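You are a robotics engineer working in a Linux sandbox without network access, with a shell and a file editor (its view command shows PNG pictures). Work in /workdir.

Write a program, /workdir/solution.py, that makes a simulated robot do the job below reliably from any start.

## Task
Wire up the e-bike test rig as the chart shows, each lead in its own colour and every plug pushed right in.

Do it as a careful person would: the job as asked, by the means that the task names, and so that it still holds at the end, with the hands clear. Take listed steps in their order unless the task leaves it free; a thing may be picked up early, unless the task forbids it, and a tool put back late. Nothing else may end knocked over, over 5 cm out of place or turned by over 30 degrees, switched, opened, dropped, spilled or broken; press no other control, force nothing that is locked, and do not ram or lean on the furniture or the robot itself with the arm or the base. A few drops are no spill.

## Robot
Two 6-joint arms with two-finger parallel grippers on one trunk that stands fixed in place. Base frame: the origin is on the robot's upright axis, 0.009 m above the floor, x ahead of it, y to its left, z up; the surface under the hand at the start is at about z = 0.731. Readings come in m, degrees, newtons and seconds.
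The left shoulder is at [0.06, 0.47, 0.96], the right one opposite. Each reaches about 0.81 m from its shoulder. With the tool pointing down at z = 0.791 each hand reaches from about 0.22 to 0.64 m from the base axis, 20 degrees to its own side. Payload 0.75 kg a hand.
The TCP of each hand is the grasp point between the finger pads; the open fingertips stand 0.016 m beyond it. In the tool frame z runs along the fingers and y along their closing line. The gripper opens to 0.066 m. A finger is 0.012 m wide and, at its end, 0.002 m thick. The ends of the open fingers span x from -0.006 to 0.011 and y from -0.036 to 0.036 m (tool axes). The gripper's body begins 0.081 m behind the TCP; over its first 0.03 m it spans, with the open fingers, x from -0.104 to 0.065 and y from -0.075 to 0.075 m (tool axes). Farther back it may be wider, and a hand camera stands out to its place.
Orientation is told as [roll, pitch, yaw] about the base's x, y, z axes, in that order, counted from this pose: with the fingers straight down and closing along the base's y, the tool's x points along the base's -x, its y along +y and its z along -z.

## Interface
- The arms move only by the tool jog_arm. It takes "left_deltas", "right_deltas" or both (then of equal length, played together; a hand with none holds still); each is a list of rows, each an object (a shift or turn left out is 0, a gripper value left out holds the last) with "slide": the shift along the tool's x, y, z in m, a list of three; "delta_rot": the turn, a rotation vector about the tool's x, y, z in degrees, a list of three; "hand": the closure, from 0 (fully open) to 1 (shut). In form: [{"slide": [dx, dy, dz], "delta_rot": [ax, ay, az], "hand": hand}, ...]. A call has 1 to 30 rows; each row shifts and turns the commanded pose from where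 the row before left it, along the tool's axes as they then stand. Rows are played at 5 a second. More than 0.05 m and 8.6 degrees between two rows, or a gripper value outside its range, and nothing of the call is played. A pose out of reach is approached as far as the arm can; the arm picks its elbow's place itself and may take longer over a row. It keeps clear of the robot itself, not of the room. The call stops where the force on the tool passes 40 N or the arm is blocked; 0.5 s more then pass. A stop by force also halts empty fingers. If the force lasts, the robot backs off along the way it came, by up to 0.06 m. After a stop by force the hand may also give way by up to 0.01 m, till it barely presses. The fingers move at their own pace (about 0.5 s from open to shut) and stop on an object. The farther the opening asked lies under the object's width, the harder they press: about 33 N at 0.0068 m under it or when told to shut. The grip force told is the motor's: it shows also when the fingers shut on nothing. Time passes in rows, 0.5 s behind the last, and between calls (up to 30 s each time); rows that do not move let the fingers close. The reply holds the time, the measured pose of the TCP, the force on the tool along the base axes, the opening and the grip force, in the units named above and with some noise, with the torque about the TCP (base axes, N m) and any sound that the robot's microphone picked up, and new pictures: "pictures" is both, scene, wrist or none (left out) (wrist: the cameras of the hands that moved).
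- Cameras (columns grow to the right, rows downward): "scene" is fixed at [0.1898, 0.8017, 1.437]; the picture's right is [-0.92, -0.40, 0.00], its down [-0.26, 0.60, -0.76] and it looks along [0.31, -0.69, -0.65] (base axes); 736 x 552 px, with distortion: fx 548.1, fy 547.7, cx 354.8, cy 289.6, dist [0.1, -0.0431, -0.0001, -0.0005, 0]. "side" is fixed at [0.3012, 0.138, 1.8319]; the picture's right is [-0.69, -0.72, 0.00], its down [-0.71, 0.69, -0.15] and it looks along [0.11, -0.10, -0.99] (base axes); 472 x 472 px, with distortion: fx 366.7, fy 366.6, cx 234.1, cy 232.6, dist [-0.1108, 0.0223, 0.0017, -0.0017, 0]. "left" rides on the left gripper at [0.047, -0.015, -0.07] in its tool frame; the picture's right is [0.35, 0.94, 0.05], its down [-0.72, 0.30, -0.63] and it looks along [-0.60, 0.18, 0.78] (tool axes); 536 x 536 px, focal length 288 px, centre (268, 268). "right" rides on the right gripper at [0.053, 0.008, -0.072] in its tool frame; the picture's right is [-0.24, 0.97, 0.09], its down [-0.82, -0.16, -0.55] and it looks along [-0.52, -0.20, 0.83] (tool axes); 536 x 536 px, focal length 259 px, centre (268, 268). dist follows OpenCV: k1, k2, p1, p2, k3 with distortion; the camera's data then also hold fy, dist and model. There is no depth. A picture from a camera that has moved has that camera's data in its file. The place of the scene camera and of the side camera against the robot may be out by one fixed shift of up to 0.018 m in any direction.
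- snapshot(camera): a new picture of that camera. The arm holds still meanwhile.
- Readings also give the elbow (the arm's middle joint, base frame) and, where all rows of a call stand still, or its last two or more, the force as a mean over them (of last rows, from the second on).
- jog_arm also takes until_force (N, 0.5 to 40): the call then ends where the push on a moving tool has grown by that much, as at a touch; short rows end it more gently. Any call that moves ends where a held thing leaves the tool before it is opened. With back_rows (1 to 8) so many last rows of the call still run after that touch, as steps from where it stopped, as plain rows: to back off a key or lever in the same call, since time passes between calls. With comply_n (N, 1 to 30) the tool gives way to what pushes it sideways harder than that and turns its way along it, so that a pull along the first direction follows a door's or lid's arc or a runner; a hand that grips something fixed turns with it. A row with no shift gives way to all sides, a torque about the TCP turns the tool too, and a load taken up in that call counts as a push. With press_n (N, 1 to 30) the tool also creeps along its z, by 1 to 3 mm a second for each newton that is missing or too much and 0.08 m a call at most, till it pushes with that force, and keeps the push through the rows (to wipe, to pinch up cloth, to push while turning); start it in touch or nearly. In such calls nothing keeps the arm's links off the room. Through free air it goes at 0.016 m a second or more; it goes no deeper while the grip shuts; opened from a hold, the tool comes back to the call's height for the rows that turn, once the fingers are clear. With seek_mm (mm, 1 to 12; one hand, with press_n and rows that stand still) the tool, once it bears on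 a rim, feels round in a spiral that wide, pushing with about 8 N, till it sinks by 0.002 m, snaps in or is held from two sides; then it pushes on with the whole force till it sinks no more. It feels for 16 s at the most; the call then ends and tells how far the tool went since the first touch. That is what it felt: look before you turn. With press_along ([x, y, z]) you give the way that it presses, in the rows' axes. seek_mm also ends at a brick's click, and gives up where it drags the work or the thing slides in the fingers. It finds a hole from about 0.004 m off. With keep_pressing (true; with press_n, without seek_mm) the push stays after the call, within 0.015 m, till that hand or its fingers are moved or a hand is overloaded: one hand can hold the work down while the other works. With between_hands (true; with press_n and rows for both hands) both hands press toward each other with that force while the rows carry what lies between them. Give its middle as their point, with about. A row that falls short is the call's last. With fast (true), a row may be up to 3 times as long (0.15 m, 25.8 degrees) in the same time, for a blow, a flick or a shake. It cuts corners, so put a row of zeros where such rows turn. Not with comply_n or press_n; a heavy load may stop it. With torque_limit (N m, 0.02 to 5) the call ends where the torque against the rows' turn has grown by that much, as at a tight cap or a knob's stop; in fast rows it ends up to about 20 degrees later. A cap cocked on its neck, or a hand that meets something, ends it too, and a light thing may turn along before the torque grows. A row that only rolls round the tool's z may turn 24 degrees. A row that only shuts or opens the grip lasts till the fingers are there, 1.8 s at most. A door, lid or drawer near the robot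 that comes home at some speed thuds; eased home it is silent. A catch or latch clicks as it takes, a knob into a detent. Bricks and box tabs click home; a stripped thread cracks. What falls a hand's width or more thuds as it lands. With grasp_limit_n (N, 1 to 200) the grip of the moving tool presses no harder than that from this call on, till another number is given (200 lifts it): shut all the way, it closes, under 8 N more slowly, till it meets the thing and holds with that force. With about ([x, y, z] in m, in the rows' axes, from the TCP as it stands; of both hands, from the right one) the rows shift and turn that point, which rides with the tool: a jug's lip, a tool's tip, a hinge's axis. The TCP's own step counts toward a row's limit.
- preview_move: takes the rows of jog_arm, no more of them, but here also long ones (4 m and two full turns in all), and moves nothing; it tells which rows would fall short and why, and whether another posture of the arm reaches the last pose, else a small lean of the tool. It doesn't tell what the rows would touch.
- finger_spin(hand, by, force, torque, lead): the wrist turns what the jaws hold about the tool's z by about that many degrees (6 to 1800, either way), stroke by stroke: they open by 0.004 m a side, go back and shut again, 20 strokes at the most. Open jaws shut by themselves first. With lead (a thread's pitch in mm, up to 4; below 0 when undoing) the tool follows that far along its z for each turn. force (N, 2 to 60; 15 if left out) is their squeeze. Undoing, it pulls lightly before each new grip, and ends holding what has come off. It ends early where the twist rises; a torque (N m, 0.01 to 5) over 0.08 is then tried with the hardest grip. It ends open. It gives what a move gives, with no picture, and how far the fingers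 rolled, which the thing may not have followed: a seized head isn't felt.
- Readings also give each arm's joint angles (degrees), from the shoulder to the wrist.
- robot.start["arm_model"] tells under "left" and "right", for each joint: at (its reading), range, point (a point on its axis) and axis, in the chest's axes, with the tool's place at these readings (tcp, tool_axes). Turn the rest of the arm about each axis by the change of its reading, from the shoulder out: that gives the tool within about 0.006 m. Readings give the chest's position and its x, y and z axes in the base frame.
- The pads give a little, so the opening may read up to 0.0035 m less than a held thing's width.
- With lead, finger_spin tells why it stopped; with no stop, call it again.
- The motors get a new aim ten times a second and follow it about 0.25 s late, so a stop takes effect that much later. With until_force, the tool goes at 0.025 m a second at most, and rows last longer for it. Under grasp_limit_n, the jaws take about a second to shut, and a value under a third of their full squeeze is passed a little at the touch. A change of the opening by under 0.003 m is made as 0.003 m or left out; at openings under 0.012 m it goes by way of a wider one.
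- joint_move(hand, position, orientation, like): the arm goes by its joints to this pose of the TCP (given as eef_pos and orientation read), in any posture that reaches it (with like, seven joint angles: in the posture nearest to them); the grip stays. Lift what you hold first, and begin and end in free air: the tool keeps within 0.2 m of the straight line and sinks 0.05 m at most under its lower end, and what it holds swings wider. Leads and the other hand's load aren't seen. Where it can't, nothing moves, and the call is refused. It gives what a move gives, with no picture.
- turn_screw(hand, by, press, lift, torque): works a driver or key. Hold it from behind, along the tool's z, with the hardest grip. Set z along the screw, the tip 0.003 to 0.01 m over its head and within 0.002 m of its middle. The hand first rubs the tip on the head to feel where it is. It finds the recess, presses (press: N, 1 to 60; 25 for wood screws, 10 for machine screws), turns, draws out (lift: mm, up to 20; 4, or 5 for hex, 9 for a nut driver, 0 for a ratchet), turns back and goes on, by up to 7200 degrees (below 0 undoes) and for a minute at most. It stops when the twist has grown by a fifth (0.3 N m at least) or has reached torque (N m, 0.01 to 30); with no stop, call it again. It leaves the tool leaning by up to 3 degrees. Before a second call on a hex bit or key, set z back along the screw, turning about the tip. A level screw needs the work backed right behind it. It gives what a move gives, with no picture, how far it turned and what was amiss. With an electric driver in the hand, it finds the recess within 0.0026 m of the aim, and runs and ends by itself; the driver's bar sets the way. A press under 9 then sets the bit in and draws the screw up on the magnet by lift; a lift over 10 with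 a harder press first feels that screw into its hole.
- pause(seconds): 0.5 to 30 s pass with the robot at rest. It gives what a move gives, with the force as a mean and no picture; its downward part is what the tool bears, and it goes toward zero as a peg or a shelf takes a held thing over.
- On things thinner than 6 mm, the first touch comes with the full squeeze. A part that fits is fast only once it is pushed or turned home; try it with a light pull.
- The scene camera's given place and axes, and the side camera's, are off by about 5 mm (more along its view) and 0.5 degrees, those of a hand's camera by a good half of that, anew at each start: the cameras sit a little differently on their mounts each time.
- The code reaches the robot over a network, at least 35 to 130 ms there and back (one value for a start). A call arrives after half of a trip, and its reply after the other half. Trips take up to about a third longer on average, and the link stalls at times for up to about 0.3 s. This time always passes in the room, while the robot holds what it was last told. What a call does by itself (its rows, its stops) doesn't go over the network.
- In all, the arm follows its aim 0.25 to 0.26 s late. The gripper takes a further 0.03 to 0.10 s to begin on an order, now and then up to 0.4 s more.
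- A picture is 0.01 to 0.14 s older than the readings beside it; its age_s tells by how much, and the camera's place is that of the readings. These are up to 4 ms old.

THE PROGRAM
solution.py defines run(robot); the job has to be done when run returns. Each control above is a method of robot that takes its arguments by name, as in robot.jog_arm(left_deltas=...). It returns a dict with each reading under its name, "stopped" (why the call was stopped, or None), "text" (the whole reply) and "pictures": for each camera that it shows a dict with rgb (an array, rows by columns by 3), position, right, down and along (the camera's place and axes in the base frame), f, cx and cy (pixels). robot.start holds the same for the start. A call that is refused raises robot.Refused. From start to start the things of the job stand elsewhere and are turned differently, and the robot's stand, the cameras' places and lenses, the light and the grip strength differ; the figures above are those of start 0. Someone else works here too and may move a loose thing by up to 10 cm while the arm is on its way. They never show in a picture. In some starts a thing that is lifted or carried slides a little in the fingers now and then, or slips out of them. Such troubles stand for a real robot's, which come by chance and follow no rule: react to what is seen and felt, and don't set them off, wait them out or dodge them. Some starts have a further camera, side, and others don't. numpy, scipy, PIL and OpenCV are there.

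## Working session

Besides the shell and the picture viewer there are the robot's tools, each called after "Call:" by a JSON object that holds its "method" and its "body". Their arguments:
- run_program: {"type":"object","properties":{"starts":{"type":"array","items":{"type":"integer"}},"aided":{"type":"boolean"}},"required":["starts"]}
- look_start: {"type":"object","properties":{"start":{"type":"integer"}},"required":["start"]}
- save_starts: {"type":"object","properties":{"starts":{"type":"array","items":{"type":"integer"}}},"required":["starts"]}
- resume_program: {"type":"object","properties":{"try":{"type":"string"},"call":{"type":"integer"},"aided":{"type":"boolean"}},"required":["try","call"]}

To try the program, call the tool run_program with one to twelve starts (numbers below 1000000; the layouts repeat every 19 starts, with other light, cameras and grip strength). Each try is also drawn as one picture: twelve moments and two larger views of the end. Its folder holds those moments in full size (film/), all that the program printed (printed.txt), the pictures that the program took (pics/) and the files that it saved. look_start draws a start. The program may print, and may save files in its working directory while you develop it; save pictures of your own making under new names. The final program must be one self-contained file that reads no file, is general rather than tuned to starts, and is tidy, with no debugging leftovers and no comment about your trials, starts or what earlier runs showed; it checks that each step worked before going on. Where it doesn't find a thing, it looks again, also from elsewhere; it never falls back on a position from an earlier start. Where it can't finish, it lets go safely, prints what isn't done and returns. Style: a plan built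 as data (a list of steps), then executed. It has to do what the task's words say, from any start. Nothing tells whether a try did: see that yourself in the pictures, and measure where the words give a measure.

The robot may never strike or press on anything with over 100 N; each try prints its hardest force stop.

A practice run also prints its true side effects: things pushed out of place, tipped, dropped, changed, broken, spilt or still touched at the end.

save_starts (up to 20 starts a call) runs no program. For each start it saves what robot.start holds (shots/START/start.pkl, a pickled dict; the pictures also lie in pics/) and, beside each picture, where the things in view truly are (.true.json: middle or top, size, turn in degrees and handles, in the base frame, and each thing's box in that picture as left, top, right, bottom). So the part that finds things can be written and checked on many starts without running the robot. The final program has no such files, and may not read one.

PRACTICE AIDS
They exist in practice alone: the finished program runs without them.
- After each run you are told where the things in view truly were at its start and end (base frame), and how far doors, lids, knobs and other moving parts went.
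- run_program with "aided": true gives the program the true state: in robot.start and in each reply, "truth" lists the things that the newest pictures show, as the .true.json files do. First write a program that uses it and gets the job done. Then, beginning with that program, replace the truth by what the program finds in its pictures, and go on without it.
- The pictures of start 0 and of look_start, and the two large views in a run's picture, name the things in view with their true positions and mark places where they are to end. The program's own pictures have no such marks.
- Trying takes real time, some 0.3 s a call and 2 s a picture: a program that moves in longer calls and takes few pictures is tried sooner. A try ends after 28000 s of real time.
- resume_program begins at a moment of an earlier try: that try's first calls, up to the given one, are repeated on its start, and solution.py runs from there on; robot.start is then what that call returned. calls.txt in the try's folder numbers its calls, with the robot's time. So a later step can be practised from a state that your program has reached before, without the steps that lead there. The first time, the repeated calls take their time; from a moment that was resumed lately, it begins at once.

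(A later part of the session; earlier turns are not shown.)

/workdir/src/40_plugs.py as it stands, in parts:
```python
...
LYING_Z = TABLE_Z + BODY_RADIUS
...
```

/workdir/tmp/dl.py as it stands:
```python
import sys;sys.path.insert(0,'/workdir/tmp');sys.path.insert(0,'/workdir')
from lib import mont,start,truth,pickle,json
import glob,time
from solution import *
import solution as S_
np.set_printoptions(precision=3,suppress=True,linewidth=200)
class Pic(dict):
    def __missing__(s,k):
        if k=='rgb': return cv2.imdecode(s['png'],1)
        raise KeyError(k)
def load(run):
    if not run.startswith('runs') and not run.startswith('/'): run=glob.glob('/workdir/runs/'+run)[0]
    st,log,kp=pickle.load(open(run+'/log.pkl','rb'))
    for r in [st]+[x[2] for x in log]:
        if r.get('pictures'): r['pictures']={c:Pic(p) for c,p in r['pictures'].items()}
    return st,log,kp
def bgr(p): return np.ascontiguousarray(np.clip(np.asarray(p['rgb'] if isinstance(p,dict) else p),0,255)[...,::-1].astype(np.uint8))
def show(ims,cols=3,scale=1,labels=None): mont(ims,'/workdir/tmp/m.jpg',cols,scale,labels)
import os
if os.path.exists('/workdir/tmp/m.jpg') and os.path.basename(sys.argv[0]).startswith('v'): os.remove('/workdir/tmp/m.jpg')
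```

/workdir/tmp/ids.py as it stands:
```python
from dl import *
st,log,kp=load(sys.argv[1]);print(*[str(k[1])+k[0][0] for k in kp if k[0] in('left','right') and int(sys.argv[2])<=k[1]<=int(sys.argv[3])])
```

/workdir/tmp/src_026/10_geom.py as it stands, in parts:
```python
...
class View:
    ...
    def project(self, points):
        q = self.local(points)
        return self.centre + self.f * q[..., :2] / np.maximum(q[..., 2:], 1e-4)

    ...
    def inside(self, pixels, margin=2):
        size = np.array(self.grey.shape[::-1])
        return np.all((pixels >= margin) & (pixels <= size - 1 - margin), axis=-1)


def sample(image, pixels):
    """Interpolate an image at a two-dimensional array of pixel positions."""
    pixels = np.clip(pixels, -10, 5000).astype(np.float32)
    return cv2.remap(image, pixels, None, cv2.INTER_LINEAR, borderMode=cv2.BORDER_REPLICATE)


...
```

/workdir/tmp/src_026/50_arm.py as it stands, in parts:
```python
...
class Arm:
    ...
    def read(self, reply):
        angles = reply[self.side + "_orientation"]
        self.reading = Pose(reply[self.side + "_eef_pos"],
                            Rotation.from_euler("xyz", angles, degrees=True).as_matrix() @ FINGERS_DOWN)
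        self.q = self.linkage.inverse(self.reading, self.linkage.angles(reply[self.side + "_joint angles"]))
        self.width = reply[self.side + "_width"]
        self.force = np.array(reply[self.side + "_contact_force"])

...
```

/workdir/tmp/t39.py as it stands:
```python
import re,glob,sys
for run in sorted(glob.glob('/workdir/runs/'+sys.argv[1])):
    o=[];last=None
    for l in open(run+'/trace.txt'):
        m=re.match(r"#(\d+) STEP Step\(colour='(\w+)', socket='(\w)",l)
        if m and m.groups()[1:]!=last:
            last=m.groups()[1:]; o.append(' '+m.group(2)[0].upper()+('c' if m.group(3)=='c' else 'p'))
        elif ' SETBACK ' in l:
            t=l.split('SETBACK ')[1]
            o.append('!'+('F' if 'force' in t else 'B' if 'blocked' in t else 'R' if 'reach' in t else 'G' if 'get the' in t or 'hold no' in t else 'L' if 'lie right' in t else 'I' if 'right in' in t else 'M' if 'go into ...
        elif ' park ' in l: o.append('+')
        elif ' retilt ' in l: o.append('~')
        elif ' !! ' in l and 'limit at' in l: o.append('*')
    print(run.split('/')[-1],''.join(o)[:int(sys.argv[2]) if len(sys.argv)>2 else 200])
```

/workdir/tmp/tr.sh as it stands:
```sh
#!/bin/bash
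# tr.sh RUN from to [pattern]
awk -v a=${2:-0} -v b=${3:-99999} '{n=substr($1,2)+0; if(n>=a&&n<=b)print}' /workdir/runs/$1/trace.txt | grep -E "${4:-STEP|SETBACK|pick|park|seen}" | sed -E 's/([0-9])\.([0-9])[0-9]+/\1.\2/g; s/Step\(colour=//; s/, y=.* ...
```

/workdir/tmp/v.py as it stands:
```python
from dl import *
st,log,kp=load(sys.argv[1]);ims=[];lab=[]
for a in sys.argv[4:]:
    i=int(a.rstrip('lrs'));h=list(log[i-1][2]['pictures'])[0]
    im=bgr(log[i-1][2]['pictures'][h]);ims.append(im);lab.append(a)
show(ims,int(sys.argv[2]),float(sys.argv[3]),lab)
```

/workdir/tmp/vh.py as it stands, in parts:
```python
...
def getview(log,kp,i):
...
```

Call:
{"method": "run_program", "body": {"starts": [30,31,33,56,36,51,27,47]}}

```text
start 30: the program ran to its end; ended at 862 s after 583 calls; force stops 0; side effects: none; picture: runs/027_start30/film.png
truly, at the start (base frame, m): yellow lead middle [0.446, -0.104, 0.735]; yellow plug middle [0.378, -0.002, 0.738], turned 27.0 degrees; yellow plug middle [0.421, 0.019, 0.738], turned -154.0 degrees; red lead middle [0.321, -0.195, 0.736]; red plug middle [0.275, -0.31, 0.738], turned 169.0 degrees; red plug middle [0.321, -0.32, 0.738], turned 169.0 degrees; purple lead middle [0.377, -0.297, 0.735]; purple plug middle [0.32, -0.408, 0.738], turned -16.0 degrees; purple plug middle [0.366, -0.421, 0.738], turned 163.0 degrees; green lead middle [0.24, 0.178, 0.735]; green plug middle [0.269, 0.299, 0.738], turned -24.0 degrees; green plug middle [0.313, 0.28, 0.738], turned -24.0 degrees; orange lead middle [0.346, -0.05, 0.736]; orange plug middle [0.309, 0.068, 0.738], turned -175.0 degrees; orange plug middle [0.357, 0.076, 0.738], turned -175.0 degrees; blue lead middle [0.438, 0.202, 0.735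]
truly, at the end (base frame, m): yellow lead middle [0.372, 0.101, 0.747]; yellow plug middle [0.491, 0.14, 0.766], turned -69.0 degrees; yellow plug middle [0.49, 0.056, 0.766], turned 85.0 degrees; red lead middle [0.444, 0.169, 0.757]; red plug middle [0.49, 0.016, 0.766], turned 91.0 degrees; red plug middle [0.494, 0.31, 0.766], turned -90.0 degrees; purple lead middle [0.393, -0.167, 0.751]; purple plug middle [0.485, -0.314, 0.766], turned -75.0 degrees; purple plug middle [0.489, -0.025, 0.766], turned 99.0 degrees; green lead middle [0.395, 0.082, 0.753]; green plug middle [0.493, 0.225, 0.766], turned -95.0 degrees; green plug middle [0.488, -0.064, 0.766], turned -95.0 degrees; orange lead middle [0.395, -0.248, 0.756]; orange plug middle [0.488, -0.104, 0.766], turned -92.0 degrees; orange plug middle [0.484, -0.399, 0.766], turned 88.0 degrees; blue lead middle [0.367, -0.185, 0.745]
12 of 12 plugs are right in.
real 1043 cpu 56 pics 119

start 31: the program ran to its end; ended at 1144 s after 764 calls; force stops 0; side effects: none; picture: runs/027_start31/film.png
truly, at the start (base frame, m): yellow lead middle [0.378, -0.12, 0.74]; yellow plug middle [0.393, 0.005, 0.741], turned 168.0 degrees; yellow plug middle [0.435, -0.012, 0.741], turned 165.0 degrees; red lead middle [0.267, -0.242, 0.74]; red plug middle [0.238, -0.367, 0.741], turned -3.0 degrees; red plug middle [0.284, -0.36, 0.741], turned -12.0 degrees; purple lead middle [0.301, -0.165, 0.74]; purple plug middle [0.348, -0.285, 0.741], turned 24.0 degrees; purple plug middle [0.386, -0.252, 0.742], turned -13.0 degrees; green lead middle [0.283, 0.255, 0.738]; green plug middle [0.267, 0.379, 0.741], turned -2.0 degrees; green plug middle [0.315, 0.376, 0.741], turned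 -3.0 degrees; orange lead middle [0.304, -0.198, 0.738]; orange plug middle [0.288, -0.067, 0.742], turned -141.0 degrees; orange plug middle [0.355, -0.088, 0.741], turned -8.0 degrees; blue lead middle [0.366, 0.231, 0.738]
truly, at the end (base frame, m): yellow lead middle [0.449, 0.024, 0.759]; yellow plug middle [0.511, 0.145, 0.769], turned 71.0 degrees; yellow plug middle [0.505, 0.06, 0.769], turned 84.0 degrees; red lead middle [0.454, 0.136, 0.76]; red plug middle [0.503, 0.019, 0.769], turned -93.0 degrees; red plug middle [0.521, 0.314, 0.768], turned -90.0 degrees; purple lead middle [0.426, -0.137, 0.757]; purple plug middle [0.483, -0.309, 0.768], turned 160.0 degrees; purple plug middle [0.501, -0.02, 0.768], turned -171.0 degrees; green lead middle [0.413, 0.087, 0.753]; green plug middle [0.516, 0.229, 0.769], turned -147.0 degrees; green plug middle [0.499, -0.06, 0.769], turned -94.0 degrees; orange lead middle [0.427, -0.223, 0.764]; orange plug middle [0.478, -0.394, 0.769], turned -95.0 degrees; orange plug middle [0.496, -0.1, 0.769], turned -96.0 degrees; blue lead middle [0.371, -0.185, 0.752]
12 of 12 plugs are right in.
real 1768 cpu 71 pics 156

start 33: the program ran to its end; ended at 2087 s after 1303 calls; force stops 10, the hardest at 50 N; side effects: none; picture: runs/027_start33/film.png
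truly, at the start (base frame, m): yellow lead middle [0.363, -0.177, 0.745]; yellow plug middle [0.381, -0.054, 0.744], turned -179.0 degrees; yellow plug middle [0.436, -0.073, 0.743], turned 159.0 degrees; red lead middle [0.347, -0.191, 0.743]; red plug middle [0.282, -0.298, 0.743], turned 163.0 degrees; red plug middle [0.337, -0.317, 0.743], turned 168.0 degrees; purple lead middle [0.373, -0.247, 0.742]; purple plug middle [0.4, -0.373, 0.743], turned -157.0 degrees; purple plug middle [0.461, -0.337, 0.743], turned -149.0 degrees; green lead middle [0.289, 0.236, 0.74]; green plug middle [0.262, 0.358, 0.743], turned 3.0 degrees; green plug middle [0.31, 0.359, 0.743], turned 2.0 degrees; orange lead middle [0.345, -0.064, 0.741]; orange plug middle [0.345, 0.061, 0.743], turned 169.0 degrees; orange plug middle [0.392, 0.051, 0.743], turned 169.0 degrees; blue lead middle [0.467, 0.224, 0.74]
truly, at the end (base frame, m): yellow lead middle [0.419, 0.07, 0.753]; yellow plug middle [0.509, 0.161, 0.77], turned 44.0 degrees; yellow plug middle [0.508, 0.075, 0.77], turned 76.0 degrees; red lead middle [0.449, 0.156, 0.763]; red plug middle [0.509, 0.331, 0.771], turned -90.0 degrees; red plug middle [0.441, -0.003, 0.749], turned -109.0 degrees; purple lead middle [0.43, -0.122, 0.752]; purple plug middle [0.509, -0.005, 0.771], turned 85.0 degrees; green lead middle [0.416, 0.105, 0.758]; green plug middle [0.508, 0.245, 0.771], turned -34.0 degrees; green plug middle [0.509, -0.044, 0.771], turned -91.0 degrees; orange lead middle [0.415, -0.233, 0.756]; orange plug middle [0.509, -0.378, 0.771], turned -81.0 degrees; blue lead middle [0.447, -0.081, 0.756]; blue plug middle [0.508, -0.124, 0.771], turned -90.0 degrees; blue plug middle [0.509, -0.208, 0.771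], turned -65.0 degrees
Not done: red lead to controller 2 (the fingers did not get the lead).
11 of 12 plugs are right in.
real 3100 cpu 150 pics 325

start 56: the program ran to its end; ended at 902 s after 632 calls; force stops 0; side effects: none; picture: runs/027_start56/film.png
truly, at the start (base frame, m): yellow lead middle [0.361, 0.085, 0.735]; yellow plug middle [0.395, 0.203, 0.737], turned 151.0 degrees; yellow plug middle [0.438, 0.181, 0.737], turned 152.0 degrees; red lead middle [0.35, -0.053, 0.733]; red plug middle [0.293, -0.164, 0.737], turned -16.0 degrees; red plug middle [0.339, -0.178, 0.737], turned 163.0 degrees; purple lead middle [0.381, -0.166, 0.733]; purple plug middle [0.357, -0.292, 0.737], turned 12.0 degrees; purple plug middle [0.404, -0.282, 0.737], turned -168.0 degrees; green lead middle [0.407, 0.279, 0.733]; green plug middle [0.422, 0.387, 0.737], turned -176.0 degrees; green plug middle [0.47, 0.39, 0.737], turned 4.0 degrees; orange lead middle [0.27, -0.049, 0.733]; orange plug middle [0.273, 0.076, 0.737], turned -12.0 degrees; orange plug middle [0.32, 0.065, 0.737], turned 164.0 degrees; blue lead middle [0.36, 0.344, 0.733]
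truly, at the end (base frame, m): yellow lead middle [0.406, 0.242, 0.743]; yellow plug middle [0.525, 0.287, 0.764], turned -29.0 degrees; yellow plug middle [0.525, 0.202, 0.764], turned 73.0 degrees; red lead middle [0.437, 0.308, 0.749]; red plug middle [0.526, 0.162, 0.765], turned -61.0 degrees; red plug middle [0.524, 0.457, 0.765], turned -86.0 degrees; purple lead middle [0.432, -0.02, 0.748]; purple plug middle [0.527, -0.167, 0.765], turned 19.0 degrees; green lead middle [0.429, 0.23, 0.749]; green plug middle [0.524, 0.372, 0.765], turned 125.0 degrees; green plug middle [0.526, 0.083, 0.764], turned 90.0 degrees; orange lead middle [0.433, -0.104, 0.753]; orange plug middle [0.526, 0.043, 0.764], turned 89.0 degrees; orange plug middle [0.528, -0.252, 0.764], turned -155.0 degrees; blue lead middle [0.406, -0.043, 0.746]; blue plug middle [0.527, 0.002, 0.764], turned -88.0 degrees
12 of 12 plugs are right in.
real 1077 cpu 49 pics 121

start 36: the program ran to its end; ended at 2610 s after 1610 calls; force stops 0; side effects: none; picture: runs/027_start36/film.png
truly, at the start (base frame, m): yellow lead middle [0.482, -0.102, 0.734]; yellow plug middle [0.408, -0.009, 0.738], turned 36.0 degrees; yellow plug middle [0.447, 0.019, 0.738], turned -145.0 degrees; red lead middle [0.274, -0.201, 0.734]; red plug middle [0.309, -0.321, 0.738], turned -153.0 degrees; red plug middle [0.352, -0.298, 0.738], turned -153.0 degrees; purple lead middle [0.425, -0.257, 0.734]; purple plug middle [0.48, -0.378, 0.738], turned 30.0 degrees; purple plug middle [0.509, -0.336, 0.738], turned 30.0 degrees; green lead middle [0.264, 0.143, 0.734]; green plug middle [0.241, 0.265, 0.738], turned 179.0 degrees; green plug middle [0.289, 0.266, 0.738], turned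 179.0 degrees; orange lead middle [0.341, -0.073, 0.734]; orange plug middle [0.262, 0.014, 0.738], turned 26.0 degrees; orange plug middle [0.297, 0.052, 0.738], turned 172.0 degrees; blue lead middle [0.44, 0.261, 0.734]
truly, at the end (base frame, m): yellow lead middle [0.375, 0.142, 0.745]; yellow plug middle [0.489, 0.189, 0.765], turned -68.0 degrees; yellow plug middle [0.497, 0.104, 0.765], turned 73.0 degrees; red lead middle [0.393, 0.202, 0.751]; red plug middle [0.501, 0.065, 0.766], turned -75.0 degrees; red plug middle [0.472, 0.357, 0.765], turned -89.0 degrees; purple lead middle [0.424, -0.128, 0.748]; purple plug middle [0.533, -0.264, 0.766], turned -105.0 degrees; purple plug middle [0.505, 0.024, 0.765], turned -86.0 degrees; green lead middle [0.399, 0.118, 0.753]; green plug middle [0.481, 0.273, 0.766], turned -84.0 degrees; green plug middle [0.509, -0.015, 0.766], turned -86.0 degrees; orange lead middle [0.339, -0.382, 0.729]; orange plug middle [0.231, -0.39, 0.585], turned -60.0 degrees; orange plug middle [0.541, -0.349, 0.765], turned -77.0 degrees; blue lead middle [0.401, -0.148, 0.748]
Not done: orange lead to controller 5 (the fingers did not get the lead).
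11 of 12 plugs are right in.
real 2419 cpu 247 pics 591

start 51: the program ran to its end; ended at 1369 s after 971 calls; force stops 1, the hardest at 40 N; side effects: none; picture: runs/027_start51/film.png
truly, at the start (base frame, m): yellow lead middle [0.44, -0.048, 0.741]; yellow plug middle [0.38, 0.061, 0.745], turned 19.0 degrees; yellow plug middle [0.426, 0.076, 0.745], turned 28.0 degrees; red lead middle [0.331, -0.141, 0.741]; red plug middle [0.306, -0.263, 0.745], turned 0.0 degrees; red plug middle [0.353, -0.265, 0.745], turned 180.0 degrees; purple lead middle [0.309, -0.212, 0.745]; purple plug middle [0.332, -0.332, 0.745], turned -6.0 degrees; purple plug middle [0.4, -0.293, 0.745], turned -143.0 degrees; green lead middle [0.353, 0.277, 0.741]; green plug middle [0.308, 0.394, 0.745], turned 12.0 degrees; green plug middle [0.356, 0.402, 0.745], turned 10.0 degrees; orange lead middle [0.408, 0.022, 0.742]; orange plug middle [0.371, 0.14, 0.745], turned 4.0 degrees; orange plug middle [0.419, 0.143, 0.745], turned -176.0 degrees; blue lead middle [0.484, 0.25, 0.741]
truly, at the end (base frame, m): yellow lead middle [0.418, 0.173, 0.752]; yellow plug middle [0.538, 0.222, 0.772], turned -11.0 degrees; yellow plug middle [0.536, 0.137, 0.772], turned 69.0 degrees; red lead middle [0.492, 0.222, 0.77]; red plug middle [0.535, 0.098, 0.772], turned -92.0 degrees; red plug middle [0.543, 0.392, 0.773], turned -87.0 degrees; purple lead middle [0.456, -0.084, 0.759]; purple plug middle [0.525, -0.232, 0.772], turned 77.0 degrees; purple plug middle [0.534, 0.057, 0.772], turned 87.0 degrees; green lead middle [0.441, 0.164, 0.758]; green plug middle [0.541, 0.307, 0.772], turned -88.0 degrees; green plug middle [0.533, 0.018, 0.772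], turned 79.0 degrees; orange lead middle [0.44, -0.162, 0.756]; orange plug middle [0.532, -0.023, 0.772], turned 89.0 degrees; orange plug middle [0.523, -0.317, 0.772], turned -92.0 degrees; blue lead middle [0.411, -0.101, 0.749]
12 of 12 plugs are right in.
real 1725 cpu 88 pics 170

start 27: the program ran to its end; ended at 970 s after 683 calls; force stops 0; side effects: none; picture: runs/027_start27/film.png
truly, at the start (base frame, m): yellow lead middle [0.498, 0.081, 0.742]; yellow plug middle [0.442, 0.174, 0.744], turned -144.0 degrees; yellow plug middle [0.477, 0.207, 0.744], turned -138.0 degrees; red lead middle [0.302, -0.128, 0.74]; red plug middle [0.316, -0.252, 0.744], turned -163.0 degrees; red plug middle [0.362, -0.237, 0.744], turned -163.0 degrees; purple lead middle [0.502, -0.001, 0.74]; purple plug middle [0.496, -0.126, 0.744], turned 9.0 degrees; purple plug middle [0.543, -0.119, 0.744], turned -172.0 degrees; green lead middle [0.299, 0.284, 0.74]; green plug middle [0.278, 0.407, 0.744], turned 0.0 degrees; green plug middle [0.326, 0.406, 0.744], turned -1.0 degrees; orange lead middle [0.382, -0.013, 0.74]; orange plug middle [0.292, 0.074, 0.744], turned 36.0 degrees; orange plug middle [0.331, 0.101, 0.744], turned -145.0 degrees; blue lead middle [0.483, 0.391, 0.74]
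truly, at the end (base frame, m): yellow lead middle [0.406, 0.307, 0.752]; yellow plug middle [0.515, 0.325, 0.771], turned -40.0 degrees; yellow plug middle [0.523, 0.24, 0.771], turned -81.0 degrees; red lead middle [0.419, 0.338, 0.758]; red plug middle [0.528, 0.2, 0.772], turned 73.0 degrees; red plug middle [0.497, 0.494, 0.771], turned -84.0 degrees; purple lead middle [0.468, 0.007, 0.758]; purple plug middle [0.562, -0.127, 0.771], turned -85.0 degrees; purple plug middle [0.532, 0.16, 0.771], turned -81.0 degrees; green lead middle [0.426, 0.255, 0.756]; green plug middle [0.506, 0.409, 0.772], turned -167.0 degrees; green plug middle [0.536, 0.121, 0.771], turned -83.0 degrees; orange lead middle [0.463, -0.078, 0.755]; orange plug middle [0.54, 0.081, 0.771], turned 88.0 degrees; orange plug middle [0.57, -0.212, 0.771], turned 93.0 degrees; blue lead middle [0.428, 0.005, 0.757]
12 of 12 plugs are right in.
real 1129 cpu 60 pics 137

start 47: the program ran to its end; ended at 1476 s after 940 calls; force stops 1, the hardest at 40 N; side effects: none; picture: runs/027_start47/film.png
truly, at the start (base frame, m): yellow lead middle [0.424, -0.233, 0.742]; yellow plug middle [0.406, -0.109, 0.745], turned -3.0 degrees; yellow plug middle [0.454, -0.112, 0.745], turned -4.0 degrees; red lead middle [0.305, -0.347, 0.741]; red plug middle [0.243, -0.455, 0.745], turned -19.0 degrees; red plug middle [0.288, -0.471, 0.745], turned 160.0 degrees; purple lead middle [0.44, -0.322, 0.742]; purple plug middle [0.397, -0.44, 0.745], turned -11.0 degrees; purple plug middle [0.443, -0.447, 0.745], turned -9.0 degrees; green lead middle [0.367, 0.16, 0.741]; green plug middle [0.313, 0.273, 0.745], turned 17.0 degrees; green plug middle [0.359, 0.285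, 0.745], turned 15.0 degrees; orange lead middle [0.302, -0.152, 0.741]; orange plug middle [0.272, -0.031, 0.745], turned 4.0 degrees; orange plug middle [0.32, -0.029, 0.745], turned -178.0 degrees; blue lead middle [0.458, 0.193, 0.741]
truly, at the end (base frame, m): yellow lead middle [0.436, -0.007, 0.755]; yellow plug middle [0.53, 0.093, 0.772], turned 34.0 degrees; yellow plug middle [0.523, 0.009, 0.772], turned 77.0 degrees; red lead middle [0.438, 0.125, 0.76]; red plug middle [0.519, -0.03, 0.772], turned -88.0 degrees; red plug middle [0.545, 0.262, 0.772], turned -94.0 degrees; purple lead middle [0.427, -0.182, 0.76]; purple plug middle [0.49, -0.358, 0.772], turned 81.0 degrees; purple plug middle [0.516, -0.071, 0.771], turned 114.0 degrees; green lead middle [0.461, 0.014, 0.763]; green plug middle [0.512, -0.11, 0.772], turned 74.0 degrees; green plug middle [0.538, 0.178, 0.772], turned -96.0 degrees; orange lead middle [0.403, -0.291, 0.758]; orange plug middle [0.509, -0.151, 0.772], turned -10.0 degrees; orange plug middle [0.483, -0.444, 0.772], turned -91.0 degrees; blue lead middle [0.416, -0.167, 0.755]
12 of 12 plugs are right in.
real 1961 cpu 106 pics 236
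```

```bash
cd /workdir/tmp; python3 t39.py '027*' 420 | head -30; python3 t42.py 27 27 | grep -E "miss|fail|press"; python3 t41.py 27
```

```text
027_start27  Yc~~!G52 Yp Pc+!I186 Pp Op Oc~!G292 Bp~~!R368 Bc Gc Gp Rp+!I601 Rc Pc
027_start30  Bp+ Bc Op Oc Yc~ Yp Rp+ Rc Pc Pp!I464 Gc~ Gp
027_start31  Yc Yp Pc!I136 Pp!I200!I225 Bp+ Bc Rp+ Rc~ Op~!L477++ Oc!M636 Gc Gp
027_start33  Yc+!I71 Yp Bp+ Bc Rp+ Rc!?306!?333!R344!R364!?380!G390*!F404 Pc!G417!G427!?438!L453+!?507!I524 Pp!I588 Op Oc Gc Gp!I761!I784 Rc!G817!G831*!F845!G867**!F895*!R904!?921*!F951*!L977*!G992!W997*!F1009!G1031!?1051 Gc Bp!I1091 Rc*!F1140!?1173!G1193!G1210!G1228!G1247!G1262 Pc
027_start36  Yc+ Yp Pc Pp!I270!I296 Bp+ Bc+ Rp+ Rc~!L567+ Op Oc!G688!G718!G749!G780!G810!G840!G871 Gc Gp Oc!G984!G1014!G1043!G1072!G1102!G1132!G1163!G1200!G1231!G1262!G1292!G1323!G1353!G1382!G1418!G1448!G1478!G1508!G1538!G1569!G1600
027_start47  Yc Yp~ Bp+ Bc!L175+ Rp+ Rc Pc+ Pp~!G419~!G441+~!?479 Op Oc Gc Gp!B680!W693*!F728!G788+~!I890 Bc
027_start51  Yc~*!M148+ Yp Bp+ Bc~ Pc Pp Op+~!L480+ Oc Gc!M678 Gp Rc++ Rp+!I942
027_start56  Bp Bc!I90!I120 Yc Yp Gc+ Gp!I308 Rp+ Rc Pc+ Pp Op Oc
misses 21 n 97 ok 80 steps 24.061855670103093 30
fail 027_27#157(z-1.6 y-0.4 F30 d9.1 hx1) 027_27#571(z1.6 y0.4 F35 d7.2 hx5) 027_30#433(z-1.4 y0.7 F34 d7.0 hx3) 027_31#109(z-2.3 y-0.5 F24 d9.0 hx0) 027_31#169(z-1.2 y-0.7 F35 d6.8 hx2) 027_33#49(z-0.7 y-0.7 F29 d9.1 hx-1) 027_33#476(z-1.9 y-0.7 F25 d-1.0 hx10) 027_33#556(z-1.7 y0.5 F29 d6.6 hx3) 027_33#729(z-1.7 y-0.6 F33 d6.9 hx1) 027_36#88(z-0.1 y0.9 F33 d-1.0 hx-0) 027_36#238(z2.0 y1.1 F34 d7.0 hx3) 027_47#861(z-1.7 y0.8 F33 d6.8 hx10) 027_51#50(z2.1 y-1.4 F24 d-1.0 hx-3) 027_51#654(z3.0 y0.6 F22 d-1.0 hx5) 027_51#911(z1.9 y0.6 F34 d6.9 hx3) 027_56#65(z-1.6 y-1.5 F22 d8.2 hx0) 027_56#277(z-1.2 y-0.3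 F31 d8.7 hx5)
press 027_27#605(d7.2->10.7 mz-0.5 z0.0) 027_27#664(d8.6->10.2 mz-0.8 z0.0) 027_30#468(d6.6->10.5 mz1.3 z-0.8) 027_31#141(d8.9->10.6 mz0.9 z0.0) 027_31#204(d6.2->6.8 mz2.4 z-1.2) 027_31#229(d6.6->10.3 mz0.9 z-0.6) 027_33#512(d7.8->9.1 mz-2.4 z-2.5) 027_33#528(d8.4->9.5 mz0.1 z0.0) 027_33#592(d6.8->9.7 mz-1.0 z0.0) 027_33#765(d6.3->8.7 mz1.3 z-0.6) 027_33#788(d8.3->10.4 mz0.1 z0.0) 027_33#1062(d7.4->9.9 mz-1.4 z-0.9) 027_33#1095(d8.3->9.6 mz-0.0 z0.0) 027_33#1270(d4.7->10.1 mz-4.6 z-4.8) 027_36#274(d6.7->9.0 mz2.2 z-1.3) 027_36#300(d8.4->10.6 mz1.1 z0.0) 027_47#894(d6.7->10.1 mz-0.4 z-0.4) 027_47#919(d8.2->10.2 mz-1.2 z0.0) 027_51#946(d6.7->10.3 mz0.3 z-0.6) 027_56#95(d8.1->8.5 mz0.0 z0.0) 027_56#125(d8.2->10.5 mz-0.3 z0.0) 027_56#312(d8.4->10.8 mz0.6 z0.0)
roll ('body', 0): 98/110 | ('body', 1): 26/34 | ('body', 2): 3/4 | ('body', 3): 1/1 | ('cord', 0): 4/29 | ('cord', 1): 2/18 | ('cord', 2): 0/1
tilt ('body', 0): 3/3 | ('body', 1): 10/10 | ('body', 2): 94/104 | ('body', 3): 21/32 | ('cord', 0): 0/2 | ('cord', 1): 0/15 | ('cord', 2): 5/24 | ('cord', 3): 1/7
cost ('body', 0): 100/111 | ('body', 1): 22/32 | ('body', 2): 6/6 | ('cord', 1): 2/12 | ('cord', 2): 4/32 | ('cord', 5): 0/4
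x ('body', 1): 2/2 | ('body', 2): 5/6 | ('body', 3): 10/23 | ('body', 4): 7/13 | ('body', 5): 104/105 | ('cord', 1): 3/5 | ('cord', 2): 1/1 | ('cord', 3): 0/6 | ('cord', 4): 1/6 | ('cord', 5): 1/30
along -120.0: 1/4 | -90.0: 0/6 | -60.0: 1/15 | -40.0: 4/23 | -3.0: 118/139 | 2.0: 10/10
```

```bash
cd /workdir/tmp && ./tr.sh 027_start30 433 464 'push|held|seen|!!' 110 40 | sed 's/push //' | tail -n 28;  ./tr.sh 027_start27 580 601 'push|held|seen|!!' 110 40 | sed 's/push //'
```

```text
#435 0.0 [-4.7 -0.2 -0.9] [-2.5 -1.8 0.8] [5.5 2.5 3.7]
#436 0.0 [-3.3 0.8 0.2] [-3.6 -1.0 1.4] [5.6 2.6 4.3]
#437 0.0 [-1.5 0.8 0.5] [-3.5 -1.3 0.0] [5.6 2.3 4.2]
#438 0.0 [0.0 0.4 0.8] [-2.9 -1.5 0.6] [5.6 1.9 4.1]
#439 0.0 [1.1 0.4 0.1] [-3.0 -0.3 1.9] [5.6 1.7 3.8]
#440 0.0 [1.5 0.4 -0.1] [-4.8 -1.7 1.4] [5.6 1.7 3.8]
#441 1.5 [1.9 0.5 -0.0] [-5.2 -0.9 2.0] [5.6 1.7 3.8]
#442 3.0 [2.6 0.1 -0.9] [-7.8 -0.0 0.9] [5.6 1.7 3.8]
#443 3.0 [2.7 -0.0 -1.0] [-8.6 -0.5 0.9] [5.6 1.7 4.4]
#444 4.4 [2.7 0.0 -1.0] [-10.2 -0.8 0.3] [5.6 1.7 5.0]
#445 5.9 [2.7 0.0 -1.1] [-9.9 -0.2 -1.3] [5.6 1.7 5.5]
#446 7.3 [2.8 0.1 -1.1] [-12.4 0.5 -1.3] [5.6 1.7 6.2]
#447 8.7 [2.8 0.1 -1.1] [-12.9 -0.3 -2.5] [5.6 1.7 6.8]
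#448 10.2 [3.9 0.2 -1.3] [-8.8 2.2 -5.8] [5.6 1.7 7.3]
#449 10.2 [3.9 0.2 -1.3] [-9.7 2.9 -5.7] [5.6 1.7 8.0]
#450 11.5 [4.6 0.1 -1.0] [-12.3 2.5 -6.9] [5.6 1.7 8.8]
#451 11.5 [4.7 0.1 -0.9] [-12.2 2.4 -6.0] [5.6 1.7 9.2]
#452 13.0 [4.7 0.1 -0.7] [-13.8 1.1 -6.9] [5.6 1.7 9.6]
#453 14.5 [5.4 0.3 -0.2] [-16.3 2.3 -7.5] [5.6 1.7 9.8]
#454 16.0 [5.9 0.3 0.1] [-18.1 1.7 -5.5] [5.6 1.7 9.8]
#455 17.5 [6.1 0.3 0.3] [-21.4 2.5 -4.6] [5.6 1.7 9.8]
#456 19.0 [6.6 0.3 0.4] [-27.4 1.7 -2.9] [5.6 1.7 9.8]
#457 20.5 [7.1 0.5 0.3] [-28.4 -0.7 0.3] [5.6 1.7 9.7]
#458 22.0 [7.0 0.6 0.2] [-29.7 0.4 -0.8] [5.6 1.6 9.7]
#459 23.5 [7.0 0.6 0.3] [-30.7 0.7 -4.7] [5.6 1.5 9.7]
#460 25.0 [7.5 0.5 0.6] [-34.0 1.1 -3.0] [5.6 1.5 9.7]
#461 held 0.6 [1.5 0.0 12.1] [49.0 0.1 29.6] tip [6.6 -269.9 -0.3] [-0.0 -5.8] w 11.4
#464 seen purple -0.2 1.0 [7.0 -0.1 0.5] [-0.8 -0.7]
#580 3.0 [2.6 0.4 -0.5] [-7.6 -0.7 1.3] [5.2 0.4 5.2]
#581 4.5 [2.8 0.2 -1.1] [-8.5 -0.3 0.4] [5.2 0.4 5.4]
#582 5.9 [2.9 0.1 -1.1] [-9.2 0.3 -0.2] [5.2 0.4 6.0]
#583 7.3 [2.8 0.1 -1.1] [-10.5 0.2 -2.9] [5.2 0.4 6.6]
#584 8.8 [2.8 0.1 -1.0] [-12.8 0.2 -3.6] [5.2 0.4 7.2]
#585 10.3 [2.9 0.1 -1.1] [-12.6 -0.1 -3.2] [5.2 0.4 7.7]
#586 11.8 [2.8 0.1 -1.0] [-11.6 -1.2 -7.6] [5.2 0.4 8.3]
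#587 13.3 [2.9 0.2 -0.8] [-13.9 0.2 -4.7] [5.2 0.4 8.7]
#588 14.8 [2.9 0.2 -0.8] [-15.7 1.2 -6.3] [5.2 0.4 9.1]
#589 16.3 [2.7 0.3 -0.5] [-17.7 -1.6 -6.6] [5.2 0.4 9.4]
#590 17.8 [2.7 0.3 -0.5] [-19.1 0.2 -6.2] [5.2 0.4 9.4]
#591 19.3 [2.8 0.3 -0.4] [-20.5 -0.6 -4.5] [5.2 0.4 9.4]
#592 20.8 [4.0 -0.1 0.5] [-17.6 -0.3 -6.6] [5.2 0.4 9.4]
#593 20.8 [6.3 -0.3 1.5] [-20.7 -0.6 -5.7] [5.2 0.4 9.4]
#594 20.8 [6.8 -0.3 1.5] [-21.8 0.3 -3.9] [5.2 0.4 8.5]
#595 20.8 [7.3 -0.2 1.5] [-28.4 1.2 0.6] [5.2 0.4 7.7]
#596 22.0 [7.3 -0.2 1.5] [-31.7 0.7 1.9] [5.2 0.4 6.9]
#597 23.1 [7.6 -0.1 1.2] [-34.5 -0.5 5.3] [5.2 0.4 6.1]
#598 held 0.9 [3.9 -0.2 13.1] [51.6 0.7 24.8] tip [6.3 354.7 -0.5] [0.5 -7.0] w 11.3
#601 seen red 0.3 1.0 [7.1 0.1 -0.0] [0.7 0.9]
```

```bash
cd /workdir/tmp && cat > t44.py <<'E'
import sys,re
s=open('t42.py').read();exec(s[:s.index('print(')])
import collections
pk=[r[1][np.argmin(np.where(r[1][:,1]<9,r[1][:,4],0))] for r in first]
pk=np.array(pk)
for k,nm in((3,'z'),(2,'y')):
  for a,b in zip((-9,-1.5,-1,-.5,0,.5,1),(-1.5,-1,-.5,0,.5,1,9)):
    m=(pk[:,k]>=a)&(pk[:,k]<b)
    if m.any(): print(nm,a,b,f'{ok[m].sum()}/{m.sum()} F {F[m].mean():.1f} cmd {pk[m,0].mean():.1f}')
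print('Fhist',np.histogram(F,np.arange(10,38,2))[0]);print('Fok  ',np.histogram(F[ok],np.arange(10,38,2))[0])
print('depth at peak',np.histogram(pk[:,1],np.arange(2,10,.5))[0])
c=collections.defaultdict(list)
for r,f,o in zip(first,F,ok): c[r[0].split('#')[0]].append(f'{f:.0f}'+'!'*(not o))
for k,v in c.items(): print(k,*v)
E
python3 t44.py 25 27; for r in 027_start27:186 027_start31:136 027_start31:200 027_start33:71 027_start33:588 027_start33:761 027_start36:270 027_start47:890 027_start51:942 027_start56:90 027_start56:308; do n=${r#*:}; echo -n "$r "; ./tr.sh ${r%:*} $((n-6)) $n 'held|!!' 120 2 | sed 's/.*tip//' | tr '\n' ' '; grep -c "^#\($((n-3))\|$((n-4))\|$((n-5))\|$((n-6))\) .*snap" ../runs/${r%:*}/trace.txt; done
```

```text
z -9 -1.5 29/34 F 20.8 cmd 10.5
z -1.5 -1 48/49 F 19.6 cmd 11.2
z -1 -0.5 53/55 F 19.8 cmd 11.3
z -0.5 0 44/48 F 20.4 cmd 10.8
z 0 0.5 22/26 F 20.6 cmd 11.4
z 0.5 1 0/4 F 30.3 cmd 21.6
z 1 9 3/7 F 28.0 cmd 15.5
y -1.5 -1 4/5 F 22.8 cmd 10.4
y -1 -0.5 21/25 F 21.6 cmd 10.6
y -0.5 0 59/67 F 20.2 cmd 11.8
y 0 0.5 67/74 F 20.4 cmd 11.4
y 0.5 1 39/43 F 20.8 cmd 11.6
y 1 9 9/10 F 20.0 cmd 9.9
Fhist [ 2 14 27 37 30 30 39 20  2  6  6  6  5]
Fok   [ 2 14 27 36 30 30 34 19  2  4  1  0  0]
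depth at peak [ 0  4  1  3  1  0  5 17 52 43 19 26 29 24  0]
025_11 24 18 20 12 12 19 18!
025_12 14 22 13 15 13 14 23 13 22 19 23 31!
025_8 18 20 24 28 22 21 17 21 23 14 15 19
026_10 24 20 23 21 22 21 21 16 21 22 29 23
026_11 17 14 18 15 18 16 23 17 18 23 24
026_12 13 19 17 31! 18 15 20 14 15 22 19 24
026_13 35! 17 24 25 20 24 25 16 28 17 28 34!
026_14 25 22 12 20 17 22 19 29 21 17 15 22
026_15 18 22 18 14 23 18 22 24 14 25 22 14
026_17 22 21 17 17 30! 19 15 18 19 15 22! 16 26
026_18 18 20 20 25 17 21 33! 18 22 17 19 22
027_27 24 15 30! 25 16 17 22 12 20 23 35! 14
027_30 13 19 16 17 14 14 17 18 18 34! 20 20
027_31 24 22 24! 35! 23 18 18 15 15 19 18 17
027_33 29! 23 17 13 20 25! 29! 17 15 22 33!
027_36 22 33! 19 25 34! 15 15 32 16 22 18 17
027_47 16 14 18 25 15 19 24 21 25 19 22 33!
027_51 24! 22 24 14 26 17 15 21 22 22! 21 21 22 34!
027_56 19 22! 18 16 20 31! 22 24 23 22 15 24
027_start27:186 #182 !! 258.6 stopped in row 1 (left hand): the arm was blocked; the commanded pose is now the measured one  [8.2 19.8 -2.2] [0.8 -6.3] w 11.3 0
027_start31:136 #132 !! 201.2 stopped in row 2 (right hand): the arm was blocked; the commanded pose is now the measured one  [8.6 19.2 -1.9] [-1.0 -1.0] w 11.2 0
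027_start31:200  [6.0 -269.7 -1.2] [-0.1 -8.0] w 11.2 0
027_start33:71 1
027_start33:588  [6.8 -270.4 1.0] [-0.1 -2.2] w 11.2 0
027_start33:761  [6.4 269.8 -0.2] [0.3 -2.6] w 11.2 0
027_start36:270  [6.3 -270.0 0.6] [0.3 -6.5] w 11.4 0
027_start47:890  [6.3 269.7 -1.0] [0.1 -6.1] w 11.2 0
027_start51:942  [6.5 354.8 0.0] [0.1 -4.9] w 11.2 0
027_start56:90 #86 !! 140.4 stopped in row 1 (left hand): the arm was blocked; the commanded pose is now the measured one  [7.9 -100.0 -0.6] [-0.1 -0.2] w 11.6 0
027_start56:308  [8.1 269.7 0.2] [0.0 -4.2] w 11.2 0
```

```bash
cd /workdir/tmp && ./tr.sh 027_start36 615 750 'STEP|pick|grasp|entry|SETB|haul' 150 22; ./tr.sh 027_start36 680 690 'lower' 150 22; python3 ids.py 027_start36 610 720
```

```text
#615 STEP 'orange', 'THROTTLE'
#616 pick 2.1 right [-210.7 61.3 -30.3] 99.4 [25.0 0.0 -3.0] True [53.2 37.6 84.9 -148.2 -44.7 -66.9]
#623 grasp -3.0 30.0 11.4
#625 entry 1.5 -7.0 [19.7 21.0 120.7 -43.9 18.0 -121.9]
#654 STEP 'orange', 'controller 5'
#681 pick 13.6 right [-285.6 -320.6 -28.5] 132.7 [25.0 0.0 -40.0] False [9.5 20.5 116.6 16.8 66.4 22.0]
#688 grasp -40.0 24.0 0.0
#688 SETBACK the fingers did not get the lead
#690 STEP 'orange', 'controller 5'
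#712 pick 14.3 right [-284.3 -320.8 -28.5] 158.9 [35.0 0.0 -40.0] False [10.7 28.8 106.2 17.6 78.8 17.9]
#718 grasp -40.0 24.0 0.2
#718 SETBACK the fingers did not get the lead
#720 STEP 'orange', 'controller 5'
#742 pick 14.8 right [-284.8 -317.7 -28.5] 146.9 [12.0 0.0 -40.0] False [16.8 15.0 122.2 10.5 54.5 22.4]
#749 grasp -40.0 24.0 0.0
#749 SETBACK the fingers did not get the lead
#684 lower [-1.3 -0.3 3.5 0.0 0.5 -0.3] [-2.2 0.5 2.1]
#685 lower [-0.5 -0.6 -0.4 -0.0 0.2 -0.2] [-1.9 0.6 1.6]
#686 lower [-0.2 -0.6 -1.8 0.1 0.2 -0.4] [-2.8 -1.9 13.4]
614l 615l 616l 618r 624r 625r 627r 654r 655r 657l 659r 661l 663r 664r 666l 668r 670l 672r 673r 675l 677r 679l 681r 682r 692r 693r 695l 696l 698r 699r 700r 702l 703l 705r 706r 707r 709l 710l 712r 713r
```

```bash
cd /workdir/tmp && python3 v.py 027_start36 4 0.62 618r 625r 654r 655r 664r 681r 682r 713r
```

```text
(no output)
```

View /workdir/tmp/m.jpg

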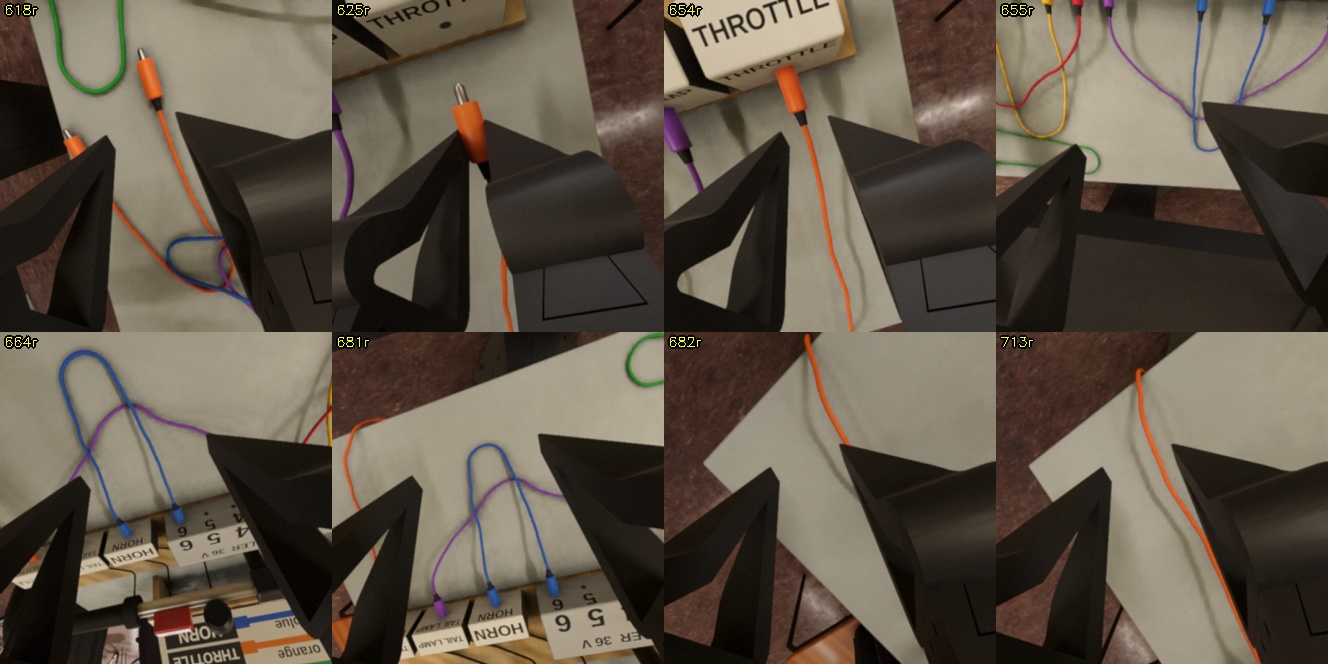

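```bash
cd /workdir/tmp && ./tr.sh 027_start33 20 440 'order' 150 22;./tr.sh 027_start33 225 440 'STEP|pick|park|grasp|entry|SETB|haul' 125 50 | grep -v "STEP 'red', 'cont"; python3 ids.py 027_start33 225 420
```

```text
#20 order ('yellow', 'blue', 'red', 'purple', 'orange', 'green') (('yellow', 'blue'), np.float64(0.9)) (('yellow', 'orange'), np.float64(2.7)) (('blue
#225 pick 6.3 left [-80.2 -5.4 -31.7] 31.0 [25.0 -18.0 -3.0] True [-63.4 54.9 51.7 28.3 61.8 73.7]
#231 grasp -3.0 24.0 11.2
#233 entry 0.3 7.0 [-27.3 18.2 122.9 46.2 24.6 117.1]
#298 pick 5.4 left [-84.8 -59.7 -31.5] -85.3 [31.0 0.0 -3.0] True [-47.3 51.0 59.7 152.3 -46.5 56.0]
#305 grasp -0.5 20.0 11.5
#306 SETBACK another lead is caught in the fingers
#322 pick 15.3 left [-94.0 -34.8 -28.4] -93.6 [31.0 0.0 -3.0] True [-44.6 48.7 64.2 147.3 -49.3 69.5]
#330 grasp -3.0 30.0 11.5
#333 SETBACK the left arm did not follow
#343 pick 20.2 left [-101.3 2.3 -30.5] -43.2 [0.0 0.0 -90.0] False [-59.2 40.7 74.0 -2.2 65.8 136.1]
#344 SETBACK the left arm cannot reach there
#354 pick 17.6 left [-101.0 2.0 -30.7] -42.8 [31.0 0.0 -3.0] True [-55.8 36.0 89.0 13.7 25.9 158.6]
#362 grasp -8.0 20.0 11.5
#364 entry 0.0 0.0 [-53.0 47.0 65.9 18.8 56.0 121.0]
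#364 SETBACK the left arm cannot reach there
#372 pick 0.1 left [-44.5 12.8 -26.8] -12.6 [25.0 0.0 -3.0] True [-55.7 48.3 63.1 19.4 52.4 130.2]
#378 grasp -3.0 30.0 10.9
#380 SETBACK a move was cut short (stopped in row 5 (left hand): the held thing left the tool; the commanded pose is now the 
#384 pick 17.9 left [-86.6 13.4 -26.9] -24.3 [25.0 0.0 -120.0] False [-43.1 22.9 111.0 -29.2 27.0 -124.2]
#390 grasp -120.0 28.0 0.0
#390 SETBACK the fingers did not get the lead
#395 pick 3.6 left [-82.1 17.2 -26.2] -14.3 [25.0 0.0 -3.0] True [-58.6 42.9 73.5 21.4 48.1 126.3]
#402 grasp -3.0 20.0 11.2
#404 SETBACK a move was cut short (stopped in row 6 (left hand): the force on the tool passed its limit at 41 N (the readings
#409 STEP 'purple', 'controller 3'
#412 pick 14.7 right [-64.2 -123.2 -28.8] -87.7 [19.0 18.0 -3.0] True [51.7 47.7 64.5 -27.2 73.6 -26.7]
#417 grasp -0.5 20.0 0.0
#417 SETBACK the fingers did not get the lead
#419 STEP 'purple', 'controller 3'
#421 pick 3.4 right [-78.4 -127.3 -30.3] -92.5 [19.0 9.0 -3.0] True [49.7 50.7 57.2 -18.8 82.9 -30.5]
#427 grasp -3.0 20.0 1.3
#427 SETBACK the fingers did not get the lead
#429 STEP 'purple', 'controller 3'
#431 pick 46.4 left [-75.0 -126.8 -30.7] -86.5 [25.0 0.0 -90.0] False [-47.3 50.4 59.0 -20.2 51.5 -131.7]
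#437 grasp -90.0 20.0 2.2
#438 SETBACK a move was cut short (stopped in row 8 (left hand): the held thing left the tool; the commanded pose is now the 
#440 STEP 'purple', 'controller 3'
225l 226l 232l 233l 235l 245l 249l 262l 266l 289l 290l 292r 294l 296r 298l 299l 306l 314r 316l 318r 320l 322r 324l 331l 341r 343l 344l 346r 348l 350r 352l 354r 356l 363l 364l 372l 373l 379l 384l 385l 395r 397l 403l 412r 413r
```

```bash
cd /workdir/tmp && ./tr.sh 027_start33 190 225 'STEP|pick|park' 125 50; python3 ids.py 027_start33 190 225; cat > vt2.py <<'E'
from vh import *
st,log,kp=load(sys.argv[1]);y0,y1=map(int,sys.argv[2].split(','));ids=[int(a) for a in sys.argv[4:]];ims=[]
for i in ids:
    v=getview(log,kp,i);G=np.dstack([*np.meshgrid(np.arange(.02,-.33,-.00075),np.arange(y0/1e3,y1/1e3,-.00075),indexing='ij')]);G=np.dstack([G,np.full(G.shape[:2],LYING_Z)])
    px=v.project(G);im=sample(v.rgb,px)*v.inside(px)[...,None];ims.append(bgr(im*150/np.percentile(im,85)))
show(ims,int(sys.argv[3]),1,ids)
E
python3 v.py 027_start33 4 0.62 17r 225l 289l 298l 299l 306l 331l 363l
```

```text
#207 STEP 'red', 'BRAKE'
#208 pick 9.2 right [-127.8 -171.9 -28.5] -73.7 [25.0 0.0 -3.0] False [52.4 39.3 80.8 -20.9 76.6 -44.4]
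#216 park 2.7 [-80.0 0.0 -28.5] -4.1 [60.1 44.3 70.6 -27.2 57.0 -100.8]
#225 pick 6.3 left [-80.2 -5.4 -31.7] 31.0 [25.0 -18.0 -3.0] True [-63.4 54.9 51.7 28.3 61.8 73.7]
206r 207r 208r 209r 215r 225l
```

View /workdir/tmp/m.jpg

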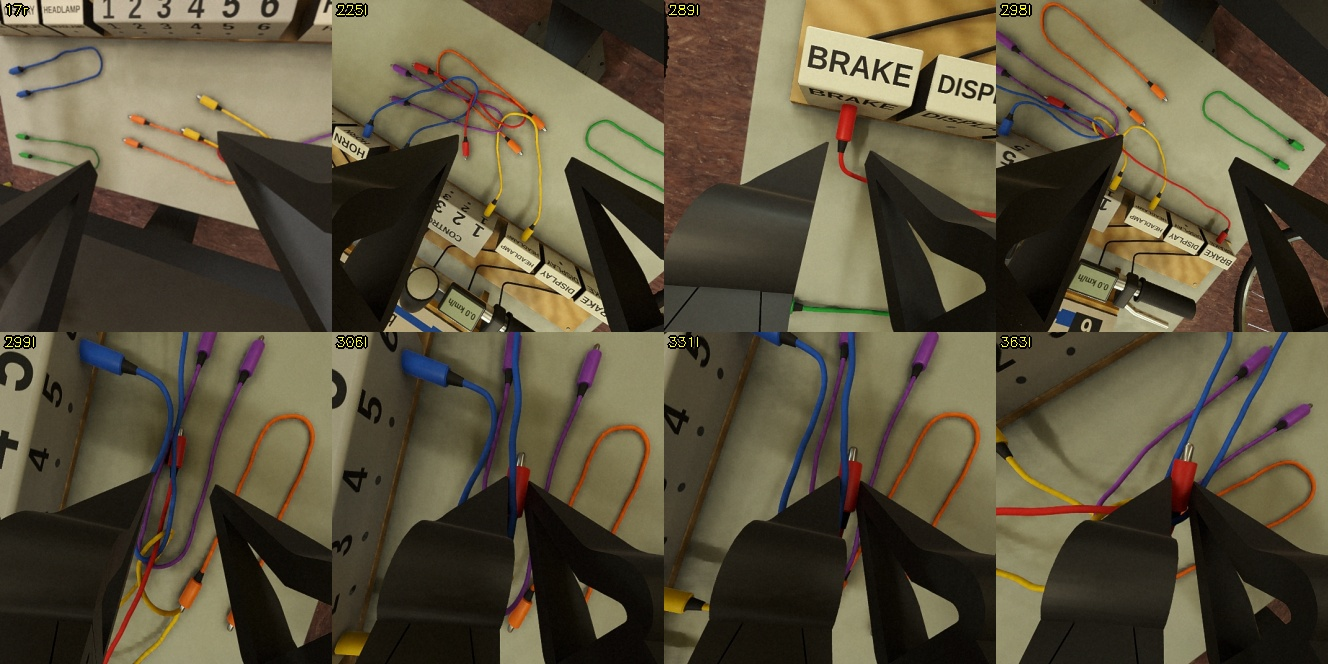

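```bash
cd /workdir/tmp && cat exp7.py state.py; cat v.py | head -20; grep -n "^20[5-8]" ../runs/027_start33/calls.txt | cut -c1-100
```

```text
def run(robot):
    cell,_=load_state(robot,BLOB)
    step=Step('purple','TAIL LAMP',BLOCK_Y[4],CONTROLLER_Y[2])
    look_at_table(cell,-.15);look_at_table(cell,-.25,.45*X-Z,.25)
    carry_out(cell,step)
    # try the pull-out
    global HOME_DEPTH
    if step.y in cell.filled:
        _l=globals()['leave']
        def l2(*a):
            global HOME_DEPTH
            HOME_DEPTH=0.0093;return _l(*a)
        globals()['leave']=l2;HOME_DEPTH=0.013
        try: press_home(cell,step,True)
        except Setback as e: trace('SETBACK',e);free_hands(cell,step)
from dl import *
st,log,kp=load(sys.argv[1]);ks=sorted(k[1] for k in kp if k[0]=='state');print(ks)
k=int(sys.argv[2]) if len(sys.argv)>2 else ks[-1]
open('/workdir/tmp/blob.py','w').write('\nBLOB=%r\n'%kp['state',k])
from dl import *
st,log,kp=load(sys.argv[1]);ims=[];lab=[]
for a in sys.argv[4:]:
    i=int(a.rstrip('lrs'));h=list(log[i-1][2]['pictures'])[0]
    im=bgr(log[i-1][2]['pictures'][h]);ims.append(im);lab.append(a)
show(ims,int(sys.argv[2]),float(sys.argv[3]),lab)
205:205 313.5 s jog_arm
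206:206 315.3 s jog_arm
207:207 319.3 s jog_arm
208:208 321.4 s jog_arm
```

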